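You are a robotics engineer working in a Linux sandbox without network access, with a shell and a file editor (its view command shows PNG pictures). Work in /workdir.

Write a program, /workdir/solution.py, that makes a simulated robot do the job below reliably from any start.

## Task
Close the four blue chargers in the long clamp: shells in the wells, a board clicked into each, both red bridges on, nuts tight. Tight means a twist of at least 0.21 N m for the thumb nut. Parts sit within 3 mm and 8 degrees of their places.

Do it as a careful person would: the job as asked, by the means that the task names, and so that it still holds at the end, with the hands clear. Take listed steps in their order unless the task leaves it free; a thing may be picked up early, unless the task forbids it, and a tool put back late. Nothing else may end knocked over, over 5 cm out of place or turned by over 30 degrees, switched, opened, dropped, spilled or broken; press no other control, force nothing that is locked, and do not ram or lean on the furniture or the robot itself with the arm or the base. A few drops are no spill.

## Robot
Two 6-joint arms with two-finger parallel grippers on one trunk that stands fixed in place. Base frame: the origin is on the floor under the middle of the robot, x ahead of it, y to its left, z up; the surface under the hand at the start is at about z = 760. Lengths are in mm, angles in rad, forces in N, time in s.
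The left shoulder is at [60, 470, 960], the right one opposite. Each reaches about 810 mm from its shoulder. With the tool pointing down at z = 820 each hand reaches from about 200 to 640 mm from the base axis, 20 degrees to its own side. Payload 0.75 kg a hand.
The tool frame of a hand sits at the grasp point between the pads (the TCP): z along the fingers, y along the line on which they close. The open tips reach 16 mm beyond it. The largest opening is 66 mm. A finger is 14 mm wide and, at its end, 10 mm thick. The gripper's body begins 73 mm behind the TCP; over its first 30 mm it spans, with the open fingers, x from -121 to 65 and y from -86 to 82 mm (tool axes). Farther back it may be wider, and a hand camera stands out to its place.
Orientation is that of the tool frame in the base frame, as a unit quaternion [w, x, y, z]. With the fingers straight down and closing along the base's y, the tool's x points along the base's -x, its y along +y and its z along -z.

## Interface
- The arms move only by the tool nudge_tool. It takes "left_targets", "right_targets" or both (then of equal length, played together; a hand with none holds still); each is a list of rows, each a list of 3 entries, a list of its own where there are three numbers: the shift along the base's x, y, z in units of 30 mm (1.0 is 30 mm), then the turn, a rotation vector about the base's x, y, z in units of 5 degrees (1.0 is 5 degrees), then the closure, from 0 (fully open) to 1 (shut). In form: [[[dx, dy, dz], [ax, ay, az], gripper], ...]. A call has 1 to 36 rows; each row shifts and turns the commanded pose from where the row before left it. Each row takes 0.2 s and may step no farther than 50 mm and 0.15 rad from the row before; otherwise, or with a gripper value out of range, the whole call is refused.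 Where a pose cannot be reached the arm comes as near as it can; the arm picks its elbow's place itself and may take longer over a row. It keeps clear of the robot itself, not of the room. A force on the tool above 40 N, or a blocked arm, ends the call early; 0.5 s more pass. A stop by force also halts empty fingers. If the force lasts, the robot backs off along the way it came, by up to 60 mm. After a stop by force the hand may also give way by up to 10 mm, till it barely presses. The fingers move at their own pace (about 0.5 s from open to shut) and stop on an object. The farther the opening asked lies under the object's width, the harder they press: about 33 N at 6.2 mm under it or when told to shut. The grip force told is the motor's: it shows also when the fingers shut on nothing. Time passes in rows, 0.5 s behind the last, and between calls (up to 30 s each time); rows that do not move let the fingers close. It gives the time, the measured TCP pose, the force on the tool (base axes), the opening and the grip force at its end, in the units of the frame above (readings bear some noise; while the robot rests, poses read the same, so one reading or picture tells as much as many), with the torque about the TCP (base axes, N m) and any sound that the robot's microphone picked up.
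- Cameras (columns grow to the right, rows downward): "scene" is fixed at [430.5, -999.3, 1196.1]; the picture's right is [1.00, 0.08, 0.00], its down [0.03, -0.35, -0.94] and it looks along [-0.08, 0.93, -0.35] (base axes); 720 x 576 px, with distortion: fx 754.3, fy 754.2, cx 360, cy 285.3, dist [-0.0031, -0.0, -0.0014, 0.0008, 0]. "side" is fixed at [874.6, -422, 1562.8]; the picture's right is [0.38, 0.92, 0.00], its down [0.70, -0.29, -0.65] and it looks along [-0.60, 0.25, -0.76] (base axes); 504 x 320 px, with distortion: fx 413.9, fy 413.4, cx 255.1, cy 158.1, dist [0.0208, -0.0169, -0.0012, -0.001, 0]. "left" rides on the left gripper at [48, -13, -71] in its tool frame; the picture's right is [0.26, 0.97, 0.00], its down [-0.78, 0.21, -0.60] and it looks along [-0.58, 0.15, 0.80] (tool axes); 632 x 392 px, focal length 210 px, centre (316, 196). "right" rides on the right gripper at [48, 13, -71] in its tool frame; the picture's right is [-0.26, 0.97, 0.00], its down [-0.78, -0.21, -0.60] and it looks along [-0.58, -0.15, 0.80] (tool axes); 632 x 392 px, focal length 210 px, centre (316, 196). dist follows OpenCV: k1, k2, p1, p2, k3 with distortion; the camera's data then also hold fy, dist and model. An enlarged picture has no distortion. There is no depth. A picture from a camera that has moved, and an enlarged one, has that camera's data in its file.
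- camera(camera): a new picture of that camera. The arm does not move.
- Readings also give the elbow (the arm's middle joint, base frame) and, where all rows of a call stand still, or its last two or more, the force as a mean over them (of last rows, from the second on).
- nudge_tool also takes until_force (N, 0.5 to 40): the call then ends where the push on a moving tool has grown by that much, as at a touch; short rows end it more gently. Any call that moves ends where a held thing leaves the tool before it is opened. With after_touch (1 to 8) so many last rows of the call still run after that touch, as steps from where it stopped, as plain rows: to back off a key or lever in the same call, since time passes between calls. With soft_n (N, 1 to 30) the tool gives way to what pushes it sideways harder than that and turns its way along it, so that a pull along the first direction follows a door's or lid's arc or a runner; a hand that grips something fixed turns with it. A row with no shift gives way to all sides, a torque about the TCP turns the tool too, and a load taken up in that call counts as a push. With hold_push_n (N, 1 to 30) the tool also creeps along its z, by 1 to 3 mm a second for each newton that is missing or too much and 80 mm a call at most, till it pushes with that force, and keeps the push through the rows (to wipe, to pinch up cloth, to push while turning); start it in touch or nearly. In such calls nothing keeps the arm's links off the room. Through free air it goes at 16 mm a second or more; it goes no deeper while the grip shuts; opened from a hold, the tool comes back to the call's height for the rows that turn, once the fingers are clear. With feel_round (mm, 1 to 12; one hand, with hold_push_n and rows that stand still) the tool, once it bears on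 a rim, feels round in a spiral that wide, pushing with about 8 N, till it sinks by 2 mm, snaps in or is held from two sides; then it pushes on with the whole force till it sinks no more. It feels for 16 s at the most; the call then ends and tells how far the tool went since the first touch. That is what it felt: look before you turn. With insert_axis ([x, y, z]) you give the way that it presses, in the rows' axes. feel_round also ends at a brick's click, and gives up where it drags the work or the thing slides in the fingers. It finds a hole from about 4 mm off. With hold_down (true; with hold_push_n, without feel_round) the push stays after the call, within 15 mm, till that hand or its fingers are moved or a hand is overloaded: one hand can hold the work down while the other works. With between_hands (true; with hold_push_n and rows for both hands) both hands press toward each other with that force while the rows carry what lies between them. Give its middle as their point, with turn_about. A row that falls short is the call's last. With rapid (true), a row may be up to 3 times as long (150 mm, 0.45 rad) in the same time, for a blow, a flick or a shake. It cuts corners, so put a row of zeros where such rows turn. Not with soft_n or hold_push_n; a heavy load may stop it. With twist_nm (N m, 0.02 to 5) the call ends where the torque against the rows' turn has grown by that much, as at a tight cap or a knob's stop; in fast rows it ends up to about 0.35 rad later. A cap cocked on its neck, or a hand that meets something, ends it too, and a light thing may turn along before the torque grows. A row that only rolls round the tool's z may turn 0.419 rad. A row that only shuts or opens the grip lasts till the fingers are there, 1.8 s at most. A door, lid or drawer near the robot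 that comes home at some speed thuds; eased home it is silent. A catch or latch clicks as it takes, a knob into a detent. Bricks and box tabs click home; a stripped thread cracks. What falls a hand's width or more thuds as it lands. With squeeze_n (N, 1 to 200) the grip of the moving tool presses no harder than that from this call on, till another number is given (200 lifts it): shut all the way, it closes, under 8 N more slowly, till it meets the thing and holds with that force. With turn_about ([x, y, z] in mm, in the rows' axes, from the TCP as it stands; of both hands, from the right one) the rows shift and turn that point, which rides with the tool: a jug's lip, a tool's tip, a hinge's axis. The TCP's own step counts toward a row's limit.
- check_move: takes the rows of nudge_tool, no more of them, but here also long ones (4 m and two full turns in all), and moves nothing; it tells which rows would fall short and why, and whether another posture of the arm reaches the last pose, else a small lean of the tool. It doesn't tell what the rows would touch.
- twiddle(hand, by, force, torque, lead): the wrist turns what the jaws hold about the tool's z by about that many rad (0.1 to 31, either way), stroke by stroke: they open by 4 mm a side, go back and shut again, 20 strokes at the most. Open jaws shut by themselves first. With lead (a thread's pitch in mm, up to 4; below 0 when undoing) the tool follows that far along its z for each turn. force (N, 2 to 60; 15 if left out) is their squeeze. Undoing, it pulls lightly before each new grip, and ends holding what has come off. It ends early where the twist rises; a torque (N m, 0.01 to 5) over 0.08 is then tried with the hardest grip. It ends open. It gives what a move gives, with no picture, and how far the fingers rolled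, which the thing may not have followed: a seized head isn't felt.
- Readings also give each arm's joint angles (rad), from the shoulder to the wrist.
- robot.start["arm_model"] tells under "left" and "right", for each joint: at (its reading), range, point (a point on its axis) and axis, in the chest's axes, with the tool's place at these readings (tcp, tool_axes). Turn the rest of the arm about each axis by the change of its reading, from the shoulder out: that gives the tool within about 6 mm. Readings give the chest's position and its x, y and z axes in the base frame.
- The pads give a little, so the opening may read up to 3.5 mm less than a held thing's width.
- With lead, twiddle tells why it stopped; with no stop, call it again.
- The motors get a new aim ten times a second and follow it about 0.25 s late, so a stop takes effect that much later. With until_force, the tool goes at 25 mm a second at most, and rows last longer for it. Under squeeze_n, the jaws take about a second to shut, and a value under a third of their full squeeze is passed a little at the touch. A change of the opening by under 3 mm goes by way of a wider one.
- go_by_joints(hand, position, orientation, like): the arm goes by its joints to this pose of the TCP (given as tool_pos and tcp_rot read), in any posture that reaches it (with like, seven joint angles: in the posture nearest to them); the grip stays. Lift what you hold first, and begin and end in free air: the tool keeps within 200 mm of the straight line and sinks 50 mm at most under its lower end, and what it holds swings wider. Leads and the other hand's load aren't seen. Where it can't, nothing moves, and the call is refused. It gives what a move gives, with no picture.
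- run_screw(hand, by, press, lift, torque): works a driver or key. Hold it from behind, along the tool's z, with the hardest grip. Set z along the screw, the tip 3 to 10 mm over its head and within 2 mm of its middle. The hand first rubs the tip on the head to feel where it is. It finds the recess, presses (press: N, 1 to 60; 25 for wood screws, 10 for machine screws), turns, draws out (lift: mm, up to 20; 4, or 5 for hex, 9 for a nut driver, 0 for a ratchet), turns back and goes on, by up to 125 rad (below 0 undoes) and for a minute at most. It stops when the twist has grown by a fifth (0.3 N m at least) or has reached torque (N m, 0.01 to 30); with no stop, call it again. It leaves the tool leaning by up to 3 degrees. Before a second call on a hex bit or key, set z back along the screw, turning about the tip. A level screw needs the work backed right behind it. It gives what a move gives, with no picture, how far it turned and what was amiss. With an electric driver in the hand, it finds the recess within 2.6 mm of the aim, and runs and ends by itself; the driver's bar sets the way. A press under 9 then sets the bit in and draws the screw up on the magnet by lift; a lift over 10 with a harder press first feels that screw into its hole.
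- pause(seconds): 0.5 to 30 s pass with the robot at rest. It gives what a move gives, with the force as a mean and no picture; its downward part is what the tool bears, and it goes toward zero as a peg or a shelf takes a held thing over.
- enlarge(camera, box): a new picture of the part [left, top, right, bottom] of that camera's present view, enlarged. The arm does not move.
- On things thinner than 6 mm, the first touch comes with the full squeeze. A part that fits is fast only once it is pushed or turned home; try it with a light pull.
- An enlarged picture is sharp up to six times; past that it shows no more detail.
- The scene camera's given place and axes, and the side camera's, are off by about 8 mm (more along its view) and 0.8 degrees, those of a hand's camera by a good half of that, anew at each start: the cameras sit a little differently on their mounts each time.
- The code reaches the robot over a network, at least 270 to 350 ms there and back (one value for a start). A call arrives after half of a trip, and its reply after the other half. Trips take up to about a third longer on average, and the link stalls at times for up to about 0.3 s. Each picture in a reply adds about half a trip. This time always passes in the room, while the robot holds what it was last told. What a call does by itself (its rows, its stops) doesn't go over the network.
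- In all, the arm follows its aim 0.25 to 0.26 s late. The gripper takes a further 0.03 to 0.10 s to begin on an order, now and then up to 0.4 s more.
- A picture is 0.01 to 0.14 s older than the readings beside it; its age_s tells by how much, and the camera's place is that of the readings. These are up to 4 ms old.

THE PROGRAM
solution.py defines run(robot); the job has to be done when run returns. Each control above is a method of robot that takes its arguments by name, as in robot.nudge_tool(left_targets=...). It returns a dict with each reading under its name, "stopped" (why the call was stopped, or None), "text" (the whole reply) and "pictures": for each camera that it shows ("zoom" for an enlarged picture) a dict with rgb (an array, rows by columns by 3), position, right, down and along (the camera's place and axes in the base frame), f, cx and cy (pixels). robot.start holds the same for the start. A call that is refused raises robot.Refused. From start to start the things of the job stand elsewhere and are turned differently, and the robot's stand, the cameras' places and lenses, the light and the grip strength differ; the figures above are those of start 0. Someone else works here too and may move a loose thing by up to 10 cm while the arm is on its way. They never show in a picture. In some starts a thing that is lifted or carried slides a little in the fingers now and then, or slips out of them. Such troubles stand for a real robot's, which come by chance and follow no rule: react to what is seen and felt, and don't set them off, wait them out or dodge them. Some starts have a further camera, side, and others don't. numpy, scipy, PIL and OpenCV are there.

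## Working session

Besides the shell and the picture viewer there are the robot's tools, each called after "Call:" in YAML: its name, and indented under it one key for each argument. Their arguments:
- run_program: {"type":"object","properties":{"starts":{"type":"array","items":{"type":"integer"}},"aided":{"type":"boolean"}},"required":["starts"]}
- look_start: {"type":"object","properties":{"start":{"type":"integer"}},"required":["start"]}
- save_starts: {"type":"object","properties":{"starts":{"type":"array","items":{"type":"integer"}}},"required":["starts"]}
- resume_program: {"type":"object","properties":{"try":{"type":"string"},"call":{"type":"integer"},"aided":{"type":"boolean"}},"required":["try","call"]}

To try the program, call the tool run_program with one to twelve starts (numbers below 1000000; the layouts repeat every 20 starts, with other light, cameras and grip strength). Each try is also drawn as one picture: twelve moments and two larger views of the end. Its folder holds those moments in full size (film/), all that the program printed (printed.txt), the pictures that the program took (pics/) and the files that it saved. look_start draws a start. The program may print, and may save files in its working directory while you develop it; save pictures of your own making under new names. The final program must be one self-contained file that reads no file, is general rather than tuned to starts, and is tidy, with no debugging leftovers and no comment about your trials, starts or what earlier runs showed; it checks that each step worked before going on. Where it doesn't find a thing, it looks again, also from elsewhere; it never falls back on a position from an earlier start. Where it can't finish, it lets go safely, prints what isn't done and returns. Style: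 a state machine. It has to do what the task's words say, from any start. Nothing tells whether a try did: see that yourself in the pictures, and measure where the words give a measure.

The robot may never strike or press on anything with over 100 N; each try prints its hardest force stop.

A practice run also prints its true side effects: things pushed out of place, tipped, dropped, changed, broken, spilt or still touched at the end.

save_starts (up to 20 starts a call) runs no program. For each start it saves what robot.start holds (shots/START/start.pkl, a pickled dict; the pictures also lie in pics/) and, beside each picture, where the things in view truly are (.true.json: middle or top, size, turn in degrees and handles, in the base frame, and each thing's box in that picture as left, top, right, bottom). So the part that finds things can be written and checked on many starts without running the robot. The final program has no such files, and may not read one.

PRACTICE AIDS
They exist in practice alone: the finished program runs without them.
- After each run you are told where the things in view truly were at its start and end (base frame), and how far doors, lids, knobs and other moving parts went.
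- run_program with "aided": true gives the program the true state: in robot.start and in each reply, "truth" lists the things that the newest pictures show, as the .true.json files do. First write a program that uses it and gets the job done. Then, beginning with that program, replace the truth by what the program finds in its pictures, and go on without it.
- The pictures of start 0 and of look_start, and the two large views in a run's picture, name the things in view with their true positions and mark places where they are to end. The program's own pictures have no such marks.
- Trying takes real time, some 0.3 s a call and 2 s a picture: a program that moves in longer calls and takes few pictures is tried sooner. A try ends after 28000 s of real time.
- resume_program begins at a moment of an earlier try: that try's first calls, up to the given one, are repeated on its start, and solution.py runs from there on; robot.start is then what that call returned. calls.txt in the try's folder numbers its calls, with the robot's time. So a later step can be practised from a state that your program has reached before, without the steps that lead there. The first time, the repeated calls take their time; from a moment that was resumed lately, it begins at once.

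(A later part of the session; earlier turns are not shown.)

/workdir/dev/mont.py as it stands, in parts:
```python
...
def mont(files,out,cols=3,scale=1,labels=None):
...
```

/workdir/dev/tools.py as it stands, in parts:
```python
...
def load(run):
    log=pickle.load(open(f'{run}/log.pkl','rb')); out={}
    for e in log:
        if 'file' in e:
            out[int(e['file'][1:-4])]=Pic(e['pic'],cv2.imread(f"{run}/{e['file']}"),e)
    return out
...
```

```bash
cd /workdir && cat dev/harness.py dev/e4.py dev/mont.py dev/tools.py dev/ba.py
```

```text
# ---- development harness
import pickle as _pickle, time as _time
np.set_printoptions(precision=2, suppress=True, linewidth=200)
class _Spy:
    def __init__(s, robot):
        s._r = robot; s.start = robot.start; s.Refused = robot.Refused; s.log = []; s.n = 0
        s.log.append(('start', {}, s._strip(robot.start)))
    def _strip(s, r):
        out = {k: v for k, v in r.items() if k != 'pictures'}; out['pictures'] = {}
        for c, p in r.get('pictures', {}).items():
            s.n += 1; f = f'p{s.n:03d}.png'
            cv2.imwrite(f, np.ascontiguousarray(p['rgb'][:, :, ::-1]))
            out['pictures'][c] = {**{k: v for k, v in p.items() if k != 'rgb'}, 'file': f}
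            p['file'] = f
        return out
    def __getattr__(s, name):
        def f(**k):
            r = getattr(s._r, name)(**k); s.log.append((name, k, s._strip(r))); return r
        return f
def run(robot):
    global SPY
    SPY = spy = _Spy(robot); t0 = _time.time()
    try: main(spy)
    finally:
        _pickle.dump(spy.log, open('log.pkl', 'wb')); print('real time', round(_time.time() - t0), 'calls', len(spy.log) - 1, 'pics', spy.n)
def main(robot):
    link=Link(robot); L,R=Arm(link,'left'),Arm(link,'right')
    def look(a,p,pitch=0,yaw=0,zoom=False):
        g=shift(*p)@turn(y=pitch)@turn(z=yaw)@DOWN
        assert a.reaches(g),p
        a.sweep(g); link.call('camera',camera=a.name)
    look(L,(320,260,1080))
    look(R,(320,-300,1080))
    look(R,(480,-300,1060))
    look(R,(380,-120,1020),15)
    look(R,(330,-330,980),25,30)
    look(L,(470,240,1060))
    look(L,(380,120,1020),15)
    look(L,(330,200,980),25,-30)
import sys,cv2,numpy as np
def mont(files,out,cols=3,scale=1,labels=None):
    ims=[cv2.imread(f) if isinstance(f,str) else f for f in files]
    H=max(i.shape[0] for i in ims);W=max(i.shape[1] for i in ims)
    L=[]
    for k,(f,i) in enumerate(zip(files,ims)):
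        c=np.zeros((H,W,3),np.uint8); c[:i.shape[0],:i.shape[1]]=i
        lab=labels[k] if labels else (f.split('/')[-1][:-4] if isinstance(f,str) else str(k))
        cv2.putText(c,lab,(5,20),0,0.6,(0,255,255),2); L.append(c)
    while len(L)%cols: L.append(np.zeros((H,W,3),np.uint8))
    m=np.vstack([np.hstack(L[i:i+cols]) for i in range(0,len(L),cols)])
    if scale!=1: m=cv2.resize(m,None,fx=scale,fy=scale,interpolation=cv2.INTER_AREA)
    cv2.imwrite(out,m)
if __name__=='__main__':
    d=sys.argv[1]; cols=int(sys.argv[2]); sc=float(sys.argv[3])
    mont([f'{d}/p{int(n):03d}.png' for n in sys.argv[4:]],'/workdir/tmp/m.png',cols,sc)
import numpy as np, pickle, cv2, json, glob
from scipy.spatial.transform import Rotation as Rot
from mont import mont
np.set_printoptions(precision=2,suppress=True,linewidth=200)
def T(R=np.eye(3),p=(0,0,0)):
    M=np.eye(4); M[:3,:3]=R; M[:3,3]=p; return M
def rv(v): return Rot.from_rotvec(v).as_matrix()
def rx(d): return rv([np.radians(d),0,0])
def ry(d): return rv([0,np.radians(d),0])
def rz(d): return rv([0,0,np.radians(d)])
inv=np.linalg.inv
def ap(M,P): return np.asarray(P,float)@M[:3,:3].T+M[:3,3]
def six(M): return np.r_[M[:3,3],np.degrees(Rot.from_matrix(M[:3,:3]).as_rotvec())]
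def unsix(v): return T(rv(np.radians(v[3:6])),v[:3])
def pose(r,h):
    q=r[h+'_tcp_rot']
    return T(Rot.from_quat([*q[1:],q[0]]).as_matrix(),r[h+'_tool_pos'])
def campose(p):
    R=np.array([p['right'],p['down'],p['along']]).T
    u,_,vt=np.linalg.svd(R)
    return T(u@vt,p['position'])
class Pic:
    def __init__(s,p,bgr,e=None):
        s.M=campose(p); s.f=p['f']; s.c=np.array([p['cx'],p['cy']])-.5; s.bgr=bgr; s.e=e
    def proj(s,Pc): return Pc[...,:2]/Pc[...,2:]*s.f+s.c
    def ray(s,uv):
        uv=np.asarray(uv,float); return np.concatenate([(uv-s.c)/s.f,np.ones(uv.shape[:-1]+(1,))],-1)
    def onplane(s,uv,z,M=None):
        M=s.M if M is None else M
        d=s.ray(uv)@M[:3,:3].T
        return M[:3,3]+d*((z-M[2,3])/d[...,2:])
def load(run):
    log=pickle.load(open(f'{run}/log.pkl','rb')); out={}
    for e in log:
        if 'file' in e:
            out[int(e['file'][1:-4])]=Pic(e['pic'],cv2.imread(f"{run}/{e['file']}"),e)
    return out
def crop(img,box,k,grid=10):
    x0,y0,x1,y1=box
    c=cv2.resize(img[y0:y1,x0:x1],None,fx=k,fy=k,interpolation=cv2.INTER_CUBIC)
    for x in range(-(-x0//grid)*grid,x1,grid):
        X=int((x-x0+.5)*k); cv2.line(c,(X,0),(X,8),(0,255,255)); 
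        if x%(grid*5)==0: cv2.putText(c,str(x),(X-10,22),0,.4,(0,255,255))
    for y in range(-(-y0//grid)*grid,y1,grid):
        Y=int((y-y0+.5)*k); cv2.line(c,(0,Y),(8,Y),(0,255,255))
        if y%(grid*5)==0: cv2.putText(c,str(y),(10,Y+4),0,.4,(0,255,255))
    return c
def ortho(pic,M,z,x0,x1,y0,y1,k):
    # top view of plane z in the frame where camera pose is M ; columns: x, rows: -y
    xs=np.arange(x0,x1,1/k); ys=np.arange(y1,y0,-1/k)
    X,Y=np.meshgrid(xs,ys); P=np.stack([X,Y,np.full_like(X,z)],-1)
    uv=pic.proj(ap(inv(M),P)).astype(np.float32)
    c=cv2.remap(pic.bgr,uv[...,0],uv[...,1],cv2.INTER_CUBIC)
    for x in range(int(np.ceil(x0/5))*5,int(x1),5):
        X=int(round((x-x0)*k)); cv2.line(c,(X,0),(X,8 if x%10 else 14),(0,0,255))
        if x%20==0: cv2.putText(c,str(x),(X-10,26),0,.4,(0,0,255))
    for y in range(int(np.ceil(y0/5))*5,int(y1),5):
        Y=int(round((y1-y)*k)); cv2.line(c,(0,Y),(8 if y%10 else 14,Y),(0,0,255))
        if y%20==0: cv2.putText(c,str(y),(16,Y+4),0,.4,(0,0,255))
    return c
from tools import *
# edge sets: dict(P,T,ch,sign,name)  ; outlines run counter-clockwise seen from +z ; sign +1: inside brighter
def line(a,b,n,trim=.04):
    a=np.array(a,float);b=np.array(b,float); s=np.linspace(trim,1-trim,n)[:,None]
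    return a+(b-a)*s, np.tile((b-a)/np.linalg.norm(b-a),(n,1))
def cat(L): return np.vstack([l[0] for l in L]),np.vstack([l[1] for l in L])
def rect(cx,cy,z,hx,hy,nx,ny,trim=.06):
    c=[(cx-hx,cy-hy,z),(cx+hx,cy-hy,z),(cx+hx,cy+hy,z),(cx-hx,cy+hy,z)]
    return cat([line(c[i],c[(i+1)%4],(nx,ny)[i%2],trim) for i in range(4)])
def stadium(cx,cy,z,hx,hy,ns=5,na=10):
    s=hy-hx; L=[line((cx+hx,cy-s,z),(cx+hx,cy+s,z),ns,.1),line((cx-hx,cy+s,z),(cx-hx,cy-s,z),ns,.1)]
    for sg in (1,-1):
        a=(np.arange(na)+.5)/na*np.pi
        L.append((np.stack([cx+sg*hx*np.cos(a),cy+sg*(s+hx*np.sin(a)),z+0*a],1),sg*np.stack([-np.sin(a),np.cos(a),0*a],1)))
    return cat(L)
def circle(cx,cy,z,r,n=16):
    a=(np.arange(n)+.5)/n*2*np.pi
    return np.stack([cx+r*np.cos(a),cy+r*np.sin(a),z+0*a],1),np.stack([-np.sin(a),np.cos(a),0*a],1)
def chans(bgr):
    b,g,r=cv2.split(bgr.astype(np.float32))
    return dict(r=r,g=g,b=b,l=(r+g+b)/3,blue=b-r,red=r-g)
def measure(pic,img,Pc,Tc,reach,sign,dark=None):
    ok=Pc[:,2]>10; Pc=np.where(ok[:,None],Pc,[0,0,1e3])
    uv=pic.proj(Pc); t=pic.proj(Pc+.05*Tc)-uv; t/=np.linalg.norm(t,axis=1)[:,None]+1e-12
    n=np.stack([t[:,1],-t[:,0]],1)   # points inside for ccw seen from the camera
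    off=np.arange(-reach-1,reach+1.01,.5)
    Q=(uv[:,None]+off[None,:,None]*n[:,None])
    pr=0
    for s in(-1,0,1):
        q=(Q+s*t[:,None]).astype(np.float32); pr=pr+cv2.remap(img,q[...,0],q[...,1],cv2.INTER_CUBIC,borderMode=cv2.BORDER_REPLICATE)/3
    g=(pr[:,3:-1]+pr[:,4:]-pr[:,1:-3]-pr[:,:-4])/3; o=off[2:-2]
    g=g*sign if sign else abs(g)
    sc=g*np.exp(-.5*(o/reach)**2)
    pk=np.zeros_like(g,bool); pk[:,1:-1]=(g[:,1:-1]>=g[:,2:])&(g[:,1:-1]>g[:,:-2])
    k=np.clip(np.argmax(np.where(pk,sc,-1e9),1),1,len(o)-2); i=np.arange(len(k))
    a,b,c=g[i,k-1],g[i,k],g[i,k+1]
    d=o[k]+.5*np.clip(.5*(a-c)/np.minimum(a-2*b+c,-1e-6),-1,1)
    H,W=img.shape; m=uv+d[:,None]*n
    ok&=pk[i,k]&(b>3)&(uv[:,0]>2)&(uv[:,0]<W-3)&(uv[:,1]>2)&(uv[:,1]<H-3)
    if dark is not None:
        mi=np.clip(m.round().astype(int),0,[W-1,H-1]); ok&=~dark[mi[:,1],mi[:,0]]
    return m,n,ok,b
def fingermask(pic,k=1):
    v=pic.bgr.astype(int); d=(v.max(2)<85)&(v[...,1]-v[...,2]<12)
    d=cv2.morphologyEx(d.astype(np.uint8),cv2.MORPH_OPEN,np.ones((21,21),np.uint8))
    d0=((v.max(2)<85)&(v[...,1]-v[...,2]<14)).astype(np.uint8)
    for i in range(25): d=cv2.dilate(d,np.ones((3,3),np.uint8))&d0
    return cv2.dilate(d,np.ones((9,9),np.uint8))>0
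def observe(pic,C,sets,reach):
    if not hasattr(pic,'ch'): pic.ch=chans(pic.bgr); pic.dark=fingermask(pic)
    out=[]
    for s in sets:
        Pc=ap(C,s['P']); Tc=s['T']@C[:3,:3].T
        m,n,ok,b=measure(pic,pic.ch[s['ch']],Pc,Tc,reach,s['sign'],pic.dark if s.get('mask',1) else None)
        if 'vis' in s: ok&=s['vis'](inv(C)[:3,3],s['P'],s['T'])
        out.append((m,n,ok*np.minimum(b/15,1)*s.get('w',1)))
    return [np.concatenate(x) for x in zip(*out)]
def jac(pic,Pc,n):
    z=Pc[:,2:]; a=np.concatenate([n*pic.f/z,-(n*Pc[:,:2]).sum(1,keepdims=True)*pic.f/z**2],1)
    return np.concatenate([a,np.radians(np.cross(Pc,a))],1)
def fit(pic,C,sets,reaches=(12,8,5,3,2)):
    P=np.vstack([s['P'] for s in sets])
    for reach in reaches:
        m,n,w=observe(pic,C,sets,reach)
        for it in range(5):
            Pc=ap(C,P); Pc[:,2]=np.maximum(Pc[:,2],5); r=((pic.proj(Pc)-m)*n).sum(1)*(w>0); J=jac(pic,Pc,n)
            ww=w/(1+(r/(reach*.25))**2)
            C=unsix(-np.linalg.solve(J.T@(J*ww[:,None])+np.eye(6)*.05,J.T@(ww*r)))@C
    return C,np.median(abs(r[w>0])) if (w>0).any() else 9,(w>0).sum()
def bundle(pics,Cs,model,par,free,reach=2.5,iters=3):
    for it in range(iters):
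        sets=model(par); P=np.vstack([s['P'] for s in sets])
        dP=[(np.vstack([s['P'] for s in model({**par,k:par[k]+.01})])-P)/.01 for k in free]
        A=np.eye(len(free))*.01; b=np.zeros(len(free)); rs=[]
        for k in Cs:
            pic=pics[k]; Cs[k],_,_=fit(pic,Cs[k],sets,(reach,)); C=Cs[k]
            m,n,w=observe(pic,C,sets,reach); Pc=ap(C,P); Pc[:,2]=np.maximum(Pc[:,2],5)
            r=((pic.proj(Pc)-m)*n).sum(1)*(w>0); J=jac(pic,Pc,n); w=w/(1+(r/.6)**2)
            K=np.stack([(J[:,:3]*(d@C[:3,:3].T)).sum(1) for d in dP],1)
            H=np.linalg.inv(J.T@(J*w[:,None])+np.eye(6)*1e-3); B=K.T@(J*w[:,None])
            A+=K.T@(K*w[:,None])-B@H@B.T; b+=K.T@(w*r)-B@H@(J.T@(w*r)); rs.append(abs(r[w>0]))
        d=-np.linalg.solve(A,b)
        for k,v in zip(free,d): par[k]+=v
    sd=np.sqrt(np.diag(np.linalg.inv(A)))*.5
    print('median',np.median(np.concatenate(rs)).round(3),{k:f'{par[k]:.2f}({s:.2f})' for k,s in zip(free,sd)})
    return par
def draw(pic,C,sets,k=1):
    im=cv2.resize(pic.bgr,None,fx=k,fy=k,interpolation=cv2.INTER_CUBIC)
    for s in sets:
        Pc=ap(C,s['P']); v=Pc[:,2]>5
        if 'vis' in s: v&=s['vis'](inv(C)[:3,3],s['P'],s['T'])
        for u in (pic.proj(Pc[v])+.5)*k-.5:
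            if abs(u).max()<5000: cv2.circle(im,tuple((u*16).round().astype(int)),16,(255,0,255),-1,cv2.LINE_AA,4)
    return im
def S(pt,ch,sign,**k): return dict(P=pt[0],T=pt[1],ch=ch,sign=sign,**k)
```

```bash
cd /workdir && cat dev/b2.py dev/b3.py dev/b4.py; cat dev/b1.py; python3 dev/mont.py runs/006_start20 3 1 5 6 7 8 9 10 11 12 1
```

```text
from b1 import *
Cs=pickle.load(open('../tmp/Cs1.pkl','rb'))
par.update(w1=30)
good=[1,2,3,4,5,6,13,14,15,16,17,18,19,20,21,22,23,24,25,26,33,35,36,41,42,43,44,45,46,47,48]
G={k:Cs[k] for k in good}
free=[k for k in par if k not in('bx',)]
par=bundle(pics,G,model,par,[k for k in free if k not in('tx','ty')],4,3)
par=bundle(pics,G,model,par,free,2.5,4)
for k in range(1,55):
    if k in G: continue
    p=pics[k]; best=None
    for d in ([0,0,0],[1,0,0],[-1,0,0],[0,1,0],[0,-1,0]):
        C,e,n=fit(p,inv(T(rx(-1.3)@p.M[:3,:3]@rv(np.radians(d)),p.M[:3,3]+[0,0,2])),model(par),(8,5,3,2))
        m,nn,w=observe(p,C,model(par),1.5)
        if best is None or w.sum()>best[0]: best=(w.sum(),C,e,n)
    G[k]=best[1]
par=bundle(pics,G,model,par,free,2.5,3)
for k in sorted(G):
    C,e,n=fit(pics[k],G[k],model(par),(2,)); p=pics[k]
    print(k,round(e,2),n,inv(C)[:3,3]-p.M[:3,3],six(inv(C)@inv(p.M))[3:], six(inv(p.M)@inv(C)))
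pickle.dump((G,par),open('../tmp/Cs2.pkl','wb'))
M=T(rz(par['ca']),(par['cx'],par['cy'],0))
mont([ortho(pics[k],inv(M)@inv(G[k]),par['cz'],-45,45,-160,160,3.5) for k in (2,9,31,37,39,40)],'../tmp/m.png',6)
from ba import *
from scipy.optimize import least_squares
def nominal(h):
    s=1 if h=='right' else -1
    R=np.array([[-.256*s,.9667,0],[-.7752,-.2053*s,-.5974],[-.577,-.153*s,.802]]).T
    u,_,vt=np.linalg.svd(R)
    return T(u@vt,[48,12.72*s,-71])
def model(p,w):
    L=[]
    for s in(1,-1):
        m=np.array([1,s,1]); o=np.array([0,s*w/2,0])
        a=np.array([p['ax'],p['ay'],p['az']]); b=np.array([p['bx'],p['by'],p['bz']]); n=np.array([p['nx'],p['ny'],p['bz']])
        A=line(a*m+o,(a+np.array([p['adx'],p['ady'],-1])*30)*m+o,20,.06)
        B=line(b*m+o,n*m+o,8,.2)
        C=line((b+np.array([p['cdx'],p['cdy'],-1])*45)*m+o,b*m+o,24,.06)
        PT=cat([A,B,C]); L.append(S((PT[0],PT[1]*s),'g',1,mask=0))
    return L
par=dict(ax=5,ay=1,az=16,bx=-5,by=0,bz=16,nx=5,ny=0,adx=.33,ady=.5,cdx=-.33,cdy=.07)
if __name__=='__main__':
    D=[]
    for s in range(20):
        d=pickle.load(open(f'../shots/{s}/start.pkl','rb'))
        for h in('left','right'):
            D.append((Pic(d['pictures'][h],d['pictures'][h]['rgb'][:,:,::-1].copy()),h,d[h+'_width'],s))
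    ims=[draw(p,inv(nominal(h)),model(par,w)) for p,h,w,s in D[:6]]
    mont(ims,'../tmp/m.png',3)
from b3 import *
from scipy.sparse import lil_matrix
par.update(adx=.27,ady=.42)
D=[]
for s in range(20):
    d=pickle.load(open(f'../shots/{s}/start.pkl','rb'))
    for h in('left','right'):
        D.append((Pic(d['pictures'][h],d['pictures'][h]['rgb'][:,:,::-1].copy()),h,d[h+'_width'],len(D)))
P3=load('../runs/003_start12')
for k in (57,58,59,60,7,8,29,30): D.append((P3[k],'right',P3[k].e['r']['right_width'],25))
def prep(p):
    p.ch={'g':60*np.log(p.bgr[...,1].astype(np.float32)+10)}; p.dark=None
def search(p,h,w):
    img=cv2.GaussianBlur(p.ch['g'],(0,0),1.2); gx=cv2.Sobel(img,cv2.CV_32F,1,0)/8; gy=cv2.Sobel(img,cv2.CV_32F,0,1)/8
    sets=model(par,w); P=np.vstack([s['P'] for s in sets]); Tn=np.vstack([s['T'] for s in sets]); C=inv(nominal(h))
    Pc=ap(C,P); uv=p.proj(Pc); t=p.proj(Pc+.05*Tn@C[:3,:3].T)-uv; t/=np.linalg.norm(t,axis=1)[:,None]; n=np.stack([t[:,1],-t[:,0]],1)
    g=np.stack(np.meshgrid(np.arange(-9,9.1,.75),np.arange(-9,9.1,.75),np.arange(-18,18.1,1.5)),-1).reshape(-1,3)
    U=p.proj(Pc[None]+g[:,None]).astype(np.float32)
    e=cv2.remap(gx,U[...,0],U[...,1],1)*n[:,0]+cv2.remap(gy,U[...,0],U[...,1],1)*n[:,1]
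    sc=np.clip(e,-3,8).mean(1); return g[sc.argmax()],sc.max()
X=np.zeros((40,6))
for p,h,w,i in D: prep(p)
for p,h,w,i in D[:40]:
    X[i,:3],sc=search(p,h,w)
free=['ax','ay','az','bx','by','bz','nx','ny','adx','ady','cdx','cdy']; p0=dict(par)
for reach in (5,3,2,2):
    obs=[observe(p,unsix(X[i])@inv(nominal(h)),model(par,w),reach*p.f/210) for p,h,w,i in D]
    def res(v):
        pp=dict(zip(free,v[:len(free)])); Y=v[len(free):].reshape(-1,6); out=[]; cache={}
        for (p,h,w,i),(m,n,wt) in zip(D,obs):
            if w not in cache: cache[w]=np.vstack([s['P'] for s in model(pp,w)])
            r=((p.proj(ap(unsix(Y[i])@inv(nominal(h)),cache[w]))-m)*n).sum(1)*np.sqrt(wt)/.4
            out.append(np.sign(r)*np.sqrt(np.log1p(r*r)))
        out.append((Y/[2.5,2.5,6,.35,.35,.35]).ravel())
        out.append([(pp[k]-p0[k])/(3 if 'd' not in k else .3) for k in free])
        return np.concatenate(out)
    v0=np.r_[[par[k] for k in free],X.ravel()]
    nr=len(res(v0)); sp=lil_matrix((nr,len(v0)),dtype=int); sp[:,:len(free)]=1; o=0
    for (p,h,w,i),(m,n,wt) in zip(D,obs): sp[o:o+len(m),len(free)+6*i:len(free)+6*i+6]=1; o+=len(m)
    for j in range(240): sp[o+j,len(free)+j]=1
    from scipy.optimize._numdiff import approx_derivative
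    for it in range(8):
        J=approx_derivative(res,v0,method='2-point',abs_step=1e-4,sparsity=sp).toarray(); r=res(v0)
        v0=v0-.8*np.linalg.lstsq(J,r,rcond=None)[0]
    par.update(zip(free,v0[:len(free)])); X=v0[len(free):].reshape(-1,6)
    print({k:round(float(v),3) for k,v in par.items()},np.median(abs(res(v0)))*.4)
print(np.sqrt(np.diag(np.linalg.inv(J.T@J)))[:len(free)])
print(X); print(X[::2].mean(0),X[1::2].mean(0),X.std(0))
ims=[draw(p,unsix(X[i])@inv(nominal(h)),model(par,w))[100:300,150:480] for p,h,w,i in D[:40]]
mont(ims[:30],'../tmp/m.png',6)
from ba import *
pics=load('../runs/003_start12')
def model(p):
    L=[S(rect(445,-10,789,p['tx'],p['ty'],20,50),'r',1)]
    for y in(-100,-40,20,80):
        L.append(S(stadium(p['bx'],y+p['by'],p['bz'],p['bhx'],p['bhy']),'b',1))
        L.append(S(stadium(472,y,p['sz'],p['shx'],p['shy']),'b',-1))
    c=[S(rect(0,0,p['cz'],p['chx'],p['chy'],14,60),'r',1)]
    for y in(-p['w2'],-p['w1'],p['w1'],p['w2']):
        c.append(S(stadium(0,y,p['cz'],p['whx'],p['why']),'r',-1))
    M=T(rz(p['ca']),(p['cx'],p['cy'],0))
    for s in c: s['P']=ap(M,s['P']); s['T']=s['T']@M[:3,:3].T
    return L+c
par=dict(tx=52.5,ty=125,bx=418,by=0,bz=811,bhx=8,bhy=17,sz=822,shx=8.3,shy=16.8,cz=791,chx=30.5,chy=137,w1=33,w2=101,whx=12,why=20,ca=0,cx=461.5,cy=-333)
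if __name__=='__main__':
    Cs={}; ims=[]
    for k in range(1,55,2):
        p=pics[k]; best=None
        for d in ([0,0,0],[2,0,0],[-2,0,0],[0,2,0],[0,-2,0],[2,2,0],[-2,2,0],[2,-2,0],[-2,-2,0]):
            C,e,n=fit(p,inv(p.M@unsix([0,5,-1,d[0],d[1]-1,0])),model(par))
            m,nn,w=observe(p,C,model(par),1.5)
            if best is None or w.sum()>best[0]: best=(w.sum(),C,e,n)
        _,C,e,n=best
        print(k,round(e,2),n,inv(C)[:3,3]-p.M[:3,3],six(inv(C)@inv(p.M))[3:])
        Cs[k]=C; Cs[k+1]=C.copy(); ims.append(draw(p,C,model(par)))
    mont(ims[:16],'../tmp/m.png',4,.75)
    pickle.dump(Cs,open('../tmp/Cs1.pkl','wb'))
```

View /workdir/tmp/m.png

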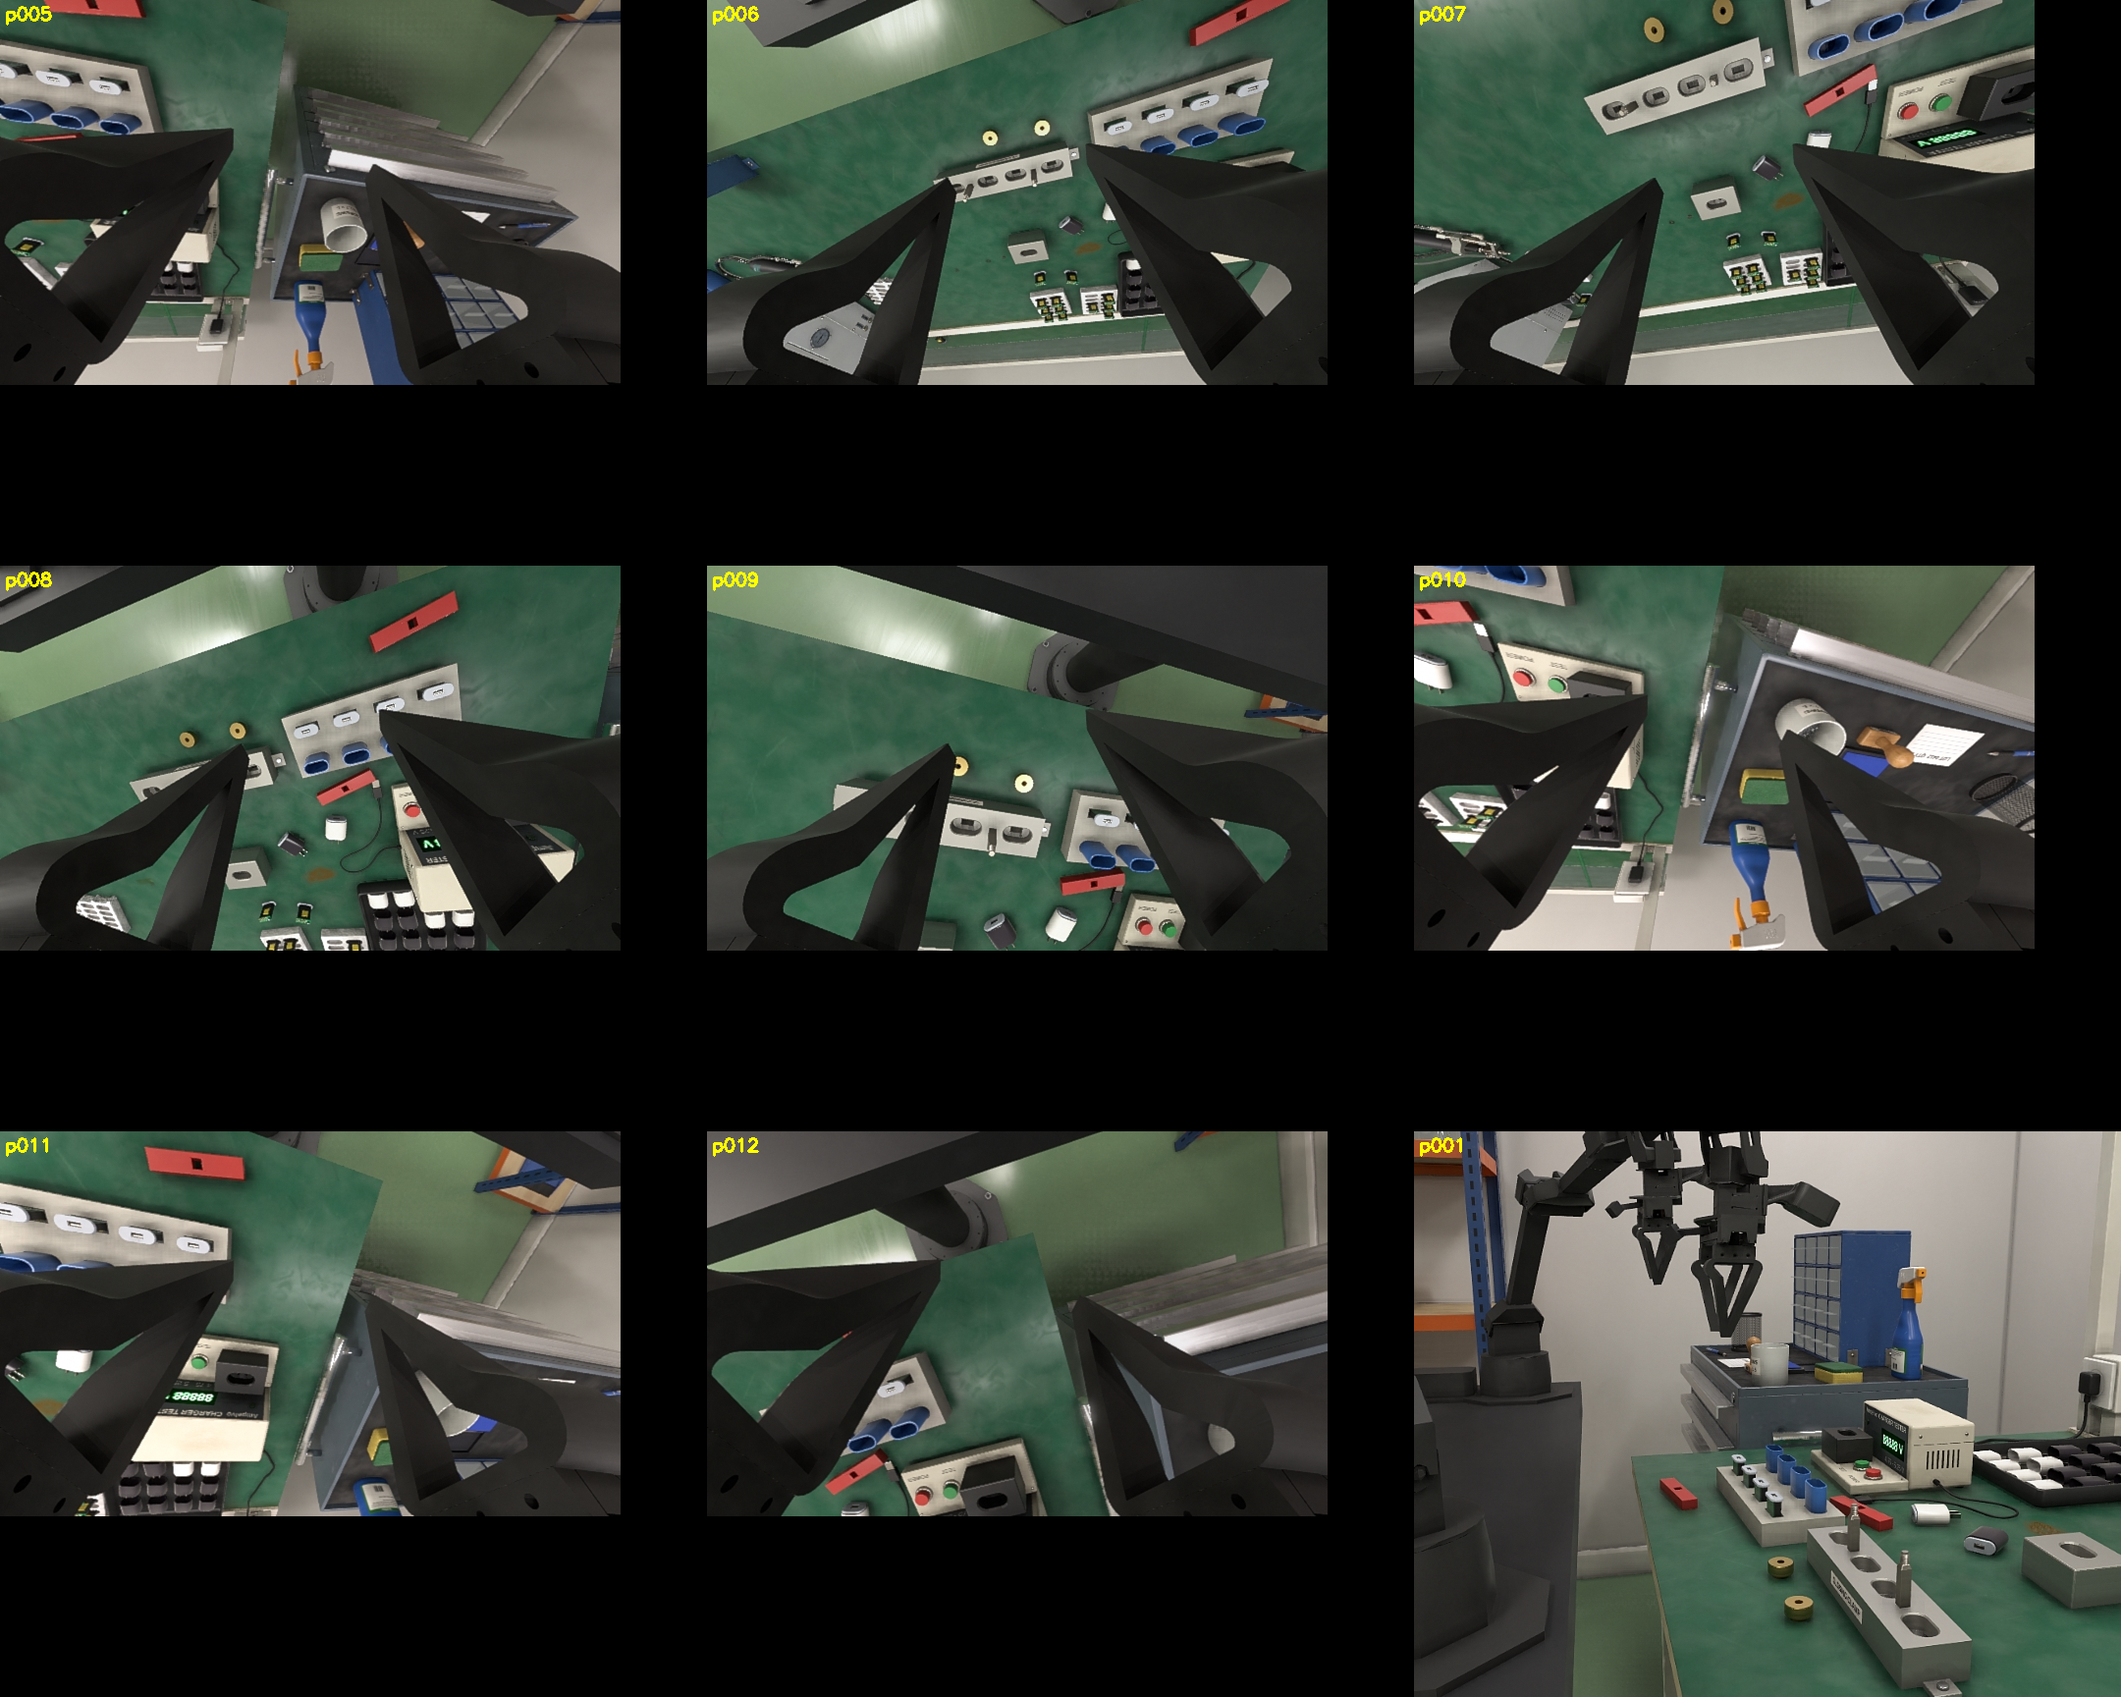

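```bash
cd /workdir && python3 - <<'E'
import sys; sys.path.insert(0,'dev')
from mont import *
mont([f'runs/006_start{s}/p007.png' for s in range(20,30)]+[f'runs/006_start{s}/p009.png' for s in (23,27)],'tmp/m.png',3,1,[str(s) for s in range(20,32)])
E
python3 - <<'E'
import pickle
l=pickle.load(open('/workdir/runs/006_start20/log.pkl','rb'))
print(l[0][2].keys()); print(l[2][2]['pictures']); print(l[1][2]['text'])
E
```

```text
dict_keys(['stopped', 'text', 't', 'left_tool_pos', 'left_tcp_rot', 'left_contact_force', 'left_ft_torque', 'left_width', 'left_finger_force', 'left_joint angles', 'left_elbow', 'right_tool_pos', 'right_tcp_rot', 'right_contact_force', 'right_ft_torque', 'right_width', 'right_finger_force', 'right_joint angles', 'right_elbow', 'chest position', 'chest axes', 'arm_model', 'pictures'])
{'left': {'position': array([ 274. ,  246.1, 1152.1]), 'right': array([-0.2566,  0.9665,  0.0055]), 'down': array([0.7824, 0.2043, 0.5884]), 'along': array([ 0.5675,  0.1553, -0.8085]), 'f': 209.6, 'cx': 316.0, 'cy': 196.0, 'age_s': 0.047, 'file': 'p005.png'}}
t: 2.9
left_tool_pos: [320.9, 259.1, 1080.0]
left_tcp_rot: [-0.006, 0.0, 1.0, 0.001]
left_contact_force: [4.6, -5.3, 2.7]
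left_ft_torque: [0.17, 0.16, 0.04]
left_width: 66.2
left_finger_force: 0.0
left_joint angles: [0.675, -0.072, 0.0, 1.588, 0.007, 1.637, 0.675]
left_elbow: [91.4, 446.6, 1260.8]
right_tool_pos: [334.7, -250.9, 1034.0]
right_tcp_rot: [-0.003, 0.0, 1.0, -0.002]
right_contact_force: [0.5, 1.1, 0.6]
right_ft_torque: [-0.07, -0.01, -0.04]
right_width: 65.9
right_finger_force: 0.2
right_joint angles: [0.672, -0.017, 0.0, 1.681, 0.002, 1.489, 0.67]
right_elbow: [102.5, -436.8, 1262.0]
left joints allow a turn about the tool's z of: [3.665, -2.269]
chest position: [-0.0, 0.0, 960.0]
chest axes: [[1.0, 0.0, 0.0], [0.0, 1.0, 0.0], [0.0, 0.0, 1.0]]
```

View /workdir/tmp/m.png

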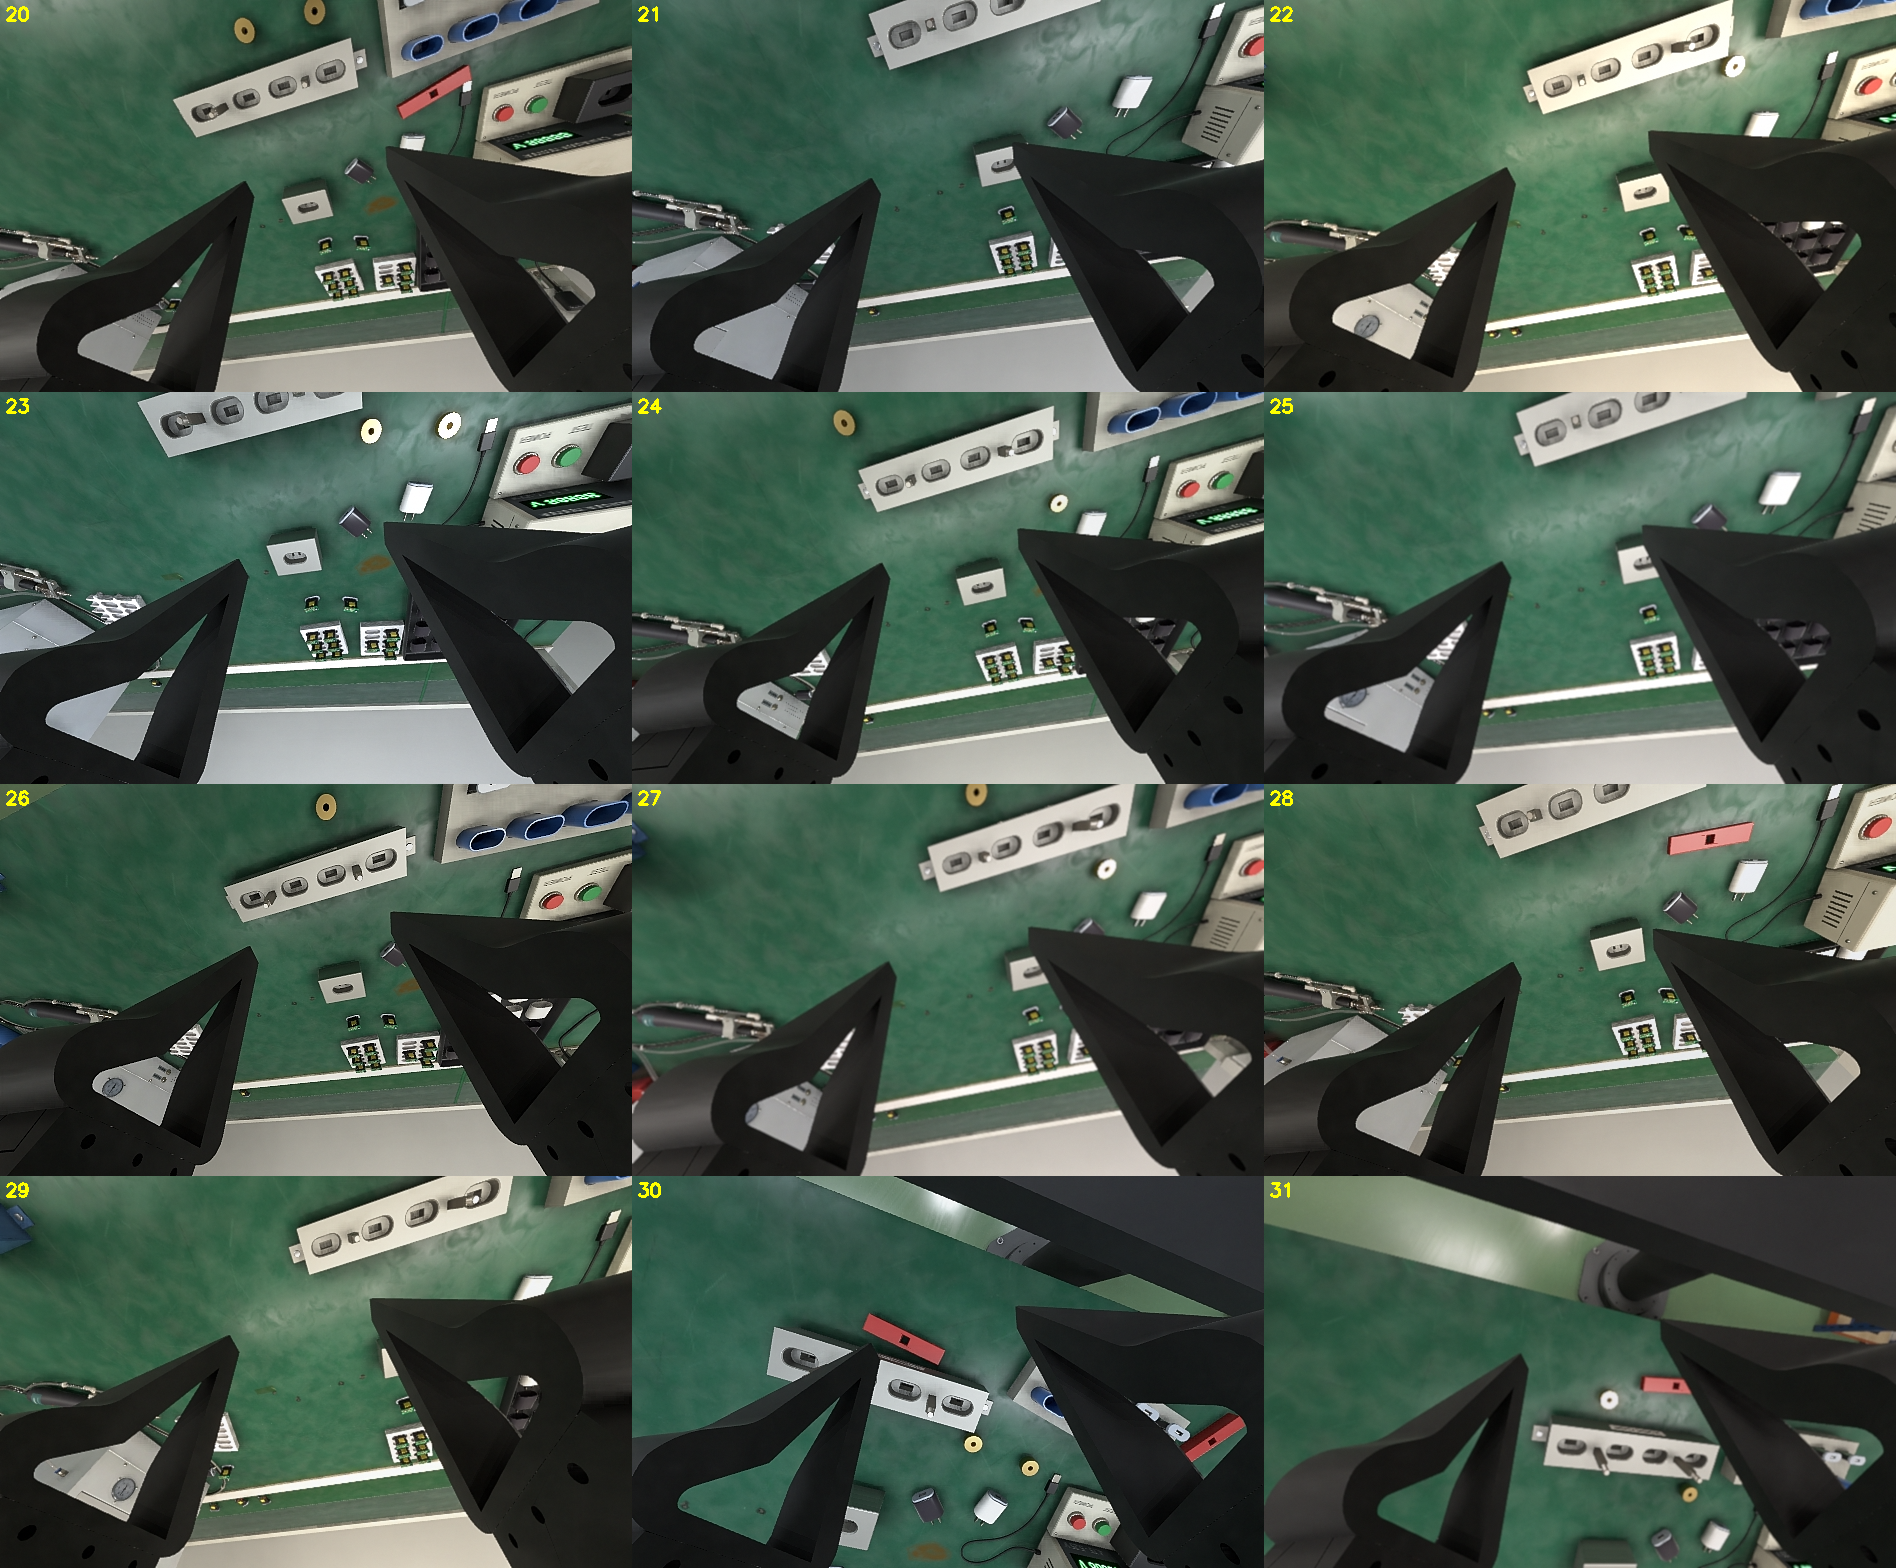

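```bash
cd /workdir && ls shots/3 shots/3/pics; python3 - <<'E'
import json,glob,numpy as np
for s in range(20):
    th={}
    for f in glob.glob(f'shots/{s}/**/*.true.json',recursive=True):
        d=json.load(open(f))
        if s==3 and not th: print(json.dumps(d)[:900])
        for t in (d['things'] if isinstance(d,dict) and 'things' in d else d):
            th[(t['name'],tuple(np.round(t.get('middle',t.get('top')))))]=t
    def g(n): return [t for k,t in sorted(th.items()) if n in k[0]]
    P=lambda t:np.round(t.get('middle',t.get('top'))[:2]).astype(int).tolist()
    tr=g('tray')[0]; a=np.radians(tr.get('turn',tr.get('turn_deg',0))); c=np.array(P(tr))
    sh=np.mean([P(t) for t in g('shell')],0); bo=np.mean([P(t) for t in g('board')],0)
    print(s,'tray',P(tr),round(np.degrees(a)),'shell-board',np.round(sh-bo),'br',[(P(t),round(t.get('turn',t.get('turn_deg',0)))) for t in g('bridge')],'nut',[P(t) for t in g('nut')])
E
```

```text
shots/3:
pics
start.pkl

shots/3/pics:
000_left.json
000_left.png
000_left.true.json
000_right.json
000_right.png
000_right.true.json
000_scene.json
000_scene.png
000_scene.true.json
000_side.json
000_side.png
000_side.true.jsonAttributeError: 'NoneType' object has no attribute 'rint'

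The above exception was the direct cause of the following exception:

Traceback (most recent call last):
  File "<stdin>", line 8, in <module>
TypeError: loop of ufunc does not support argument 0 of type NoneType which has no callable rint method
```

```bash
cd /workdir && python3 -c "
import json
d=json.load(open('shots/3/pics/000_scene.true.json'))
print(type(d)); 
for t in d: print(t)
" | cut -c1-260
```

```text
<class 'dict'>
time_s
things
```

```bash
cd /workdir && python3 -c "
import json
d=json.load(open('shots/3/pics/000_scene.true.json'))
for t in d['things']: print(t)
" | cut -c1-220
```

```text
{'name': 'blue shell', 'centre': [404.0, 7.0, 793.0], 'size': [37.0, 20.0, 57.0], 'yaw': -103.0, 'tilt': 0, 'foot_top_z': [765.0, 822.0], 'box': [233, 379, 260, 434]}
{'name': 'blue shell', 'centre': [391.0, -51.0, 793.0], 'size': [37.0, 20.0, 57.0], 'yaw': -103.0, 'tilt': 0, 'foot_top_z': [765.0, 822.0], 'box': [229, 345, 253, 393]}
{'name': 'blue shell', 'centre': [378.0, -110.0, 793.0], 'size': [37.0, 20.0, 57.0], 'yaw': -103.0, 'tilt': 0, 'foot_top_z': [765.0, 822.0], 'box': [224, 316, 247, 360]}
{'name': 'blue shell', 'centre': [365.0, -168.0, 793.0], 'size': [37.0, 20.0, 57.0], 'yaw': -103.0, 'tilt': 0, 'foot_top_z': [765.0, 822.0], 'box': [221, 291, 242, 332]}
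{'name': 'red bridge', 'centre': [353.0, 136.0, 767.0], 'size': [108.0, 22.0, 15.0], 'yaw': -32.0, 'tilt': 0, 'foot_top_z': [760.0, 775.0], 'box': [289, 491, 420, 532]}
{'name': 'red bridge', 'centre': [351.0, -371.0, 767.0], 'size': [108.0, 22.0, 15.0], 'yaw': 82.0, 'tilt': 0, 'foot_top_z': [760.0, 775.0], 'box': [188, 245, 215, 290]}
{'name': 'tested board', 'centre': [352.0, 19.0, 791.0], 'size': [38.0, 16.0, 40.0], 'yaw': -102.0, 'tilt': 0, 'foot_top_z': [771.0, 811.0], 'box': [293, 383, 315, 425]}
{'name': 'tested board', 'centre': [339.0, -39.0, 791.0], 'size': [38.0, 16.0, 40.0], 'yaw': -102.0, 'tilt': 0, 'foot_top_z': [771.0, 811.0], 'box': [285, 349, 305, 388]}
{'name': 'tested board', 'centre': [326.0, -98.0, 791.0], 'size': [38.0, 16.0, 40.0], 'yaw': -102.0, 'tilt': 0, 'foot_top_z': [771.0, 811.0], 'box': [277, 320, 296, 356]}
{'name': 'tested board', 'centre': [312.0, -156.0, 791.0], 'size': [38.0, 16.0, 40.0], 'yaw': -102.0, 'tilt': 0, 'foot_top_z': [771.0, 811.0], 'box': [271, 295, 288, 328]}
{'name': 'thumb nut', 'centre': [480.0, -133.0, 768.0], 'size': [28.0, 28.0, 16.0], 'yaw': 25.0, 'tilt': 0, 'foot_top_z': [760.0, 776.0], 'box': [125, 366, 153, 391]}
{'name': 'thumb nut', 'centre': [467.0, -233.0, 768.0], 'size': [28.0, 28.0, 16.0], 'yaw': 178.0, 'tilt': 0, 'foot_top_z': [760.0, 776.0], 'box': [120, 321, 146, 342]}
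{'name': 'grey kit tray', 'centre': [358.0, -74.0, 774.0], 'size': [250.0, 105.0, 29.0], 'yaw': -103.0, 'tilt': 0, 'foot_top_z': [760.0, 789.0], 'box': [209, 302, 339, 472]}
{'name': 'fitted charger board', 'centre': [591.0, -266.0, 770.0], 'size': [38.0, 16.0, 40.0], 'yaw': -50.0, 'tilt': 90, 'foot_top_z': [762.0, 778.0], 'box': [23, 325, 43, 340]}
{'name': 'charger', 'centre': [600.0, -258.0, 770.0], 'size': [37.0, 20.0, 57.0], 'yaw': -50.0, 'tilt': 90, 'foot_top_z': [760.0, 780.0], 'box': [-3, 324, 41, 361]}
{'name': 'closing jig', 'centre': [630.0, -380.0, 781.0], 'size': [90.0, 70.0, 42.0], 'yaw': -90.0, 'tilt': 0, 'foot_top_z': [760.0, 802.0], 'box': [-4, 262, 11, 323]}
```

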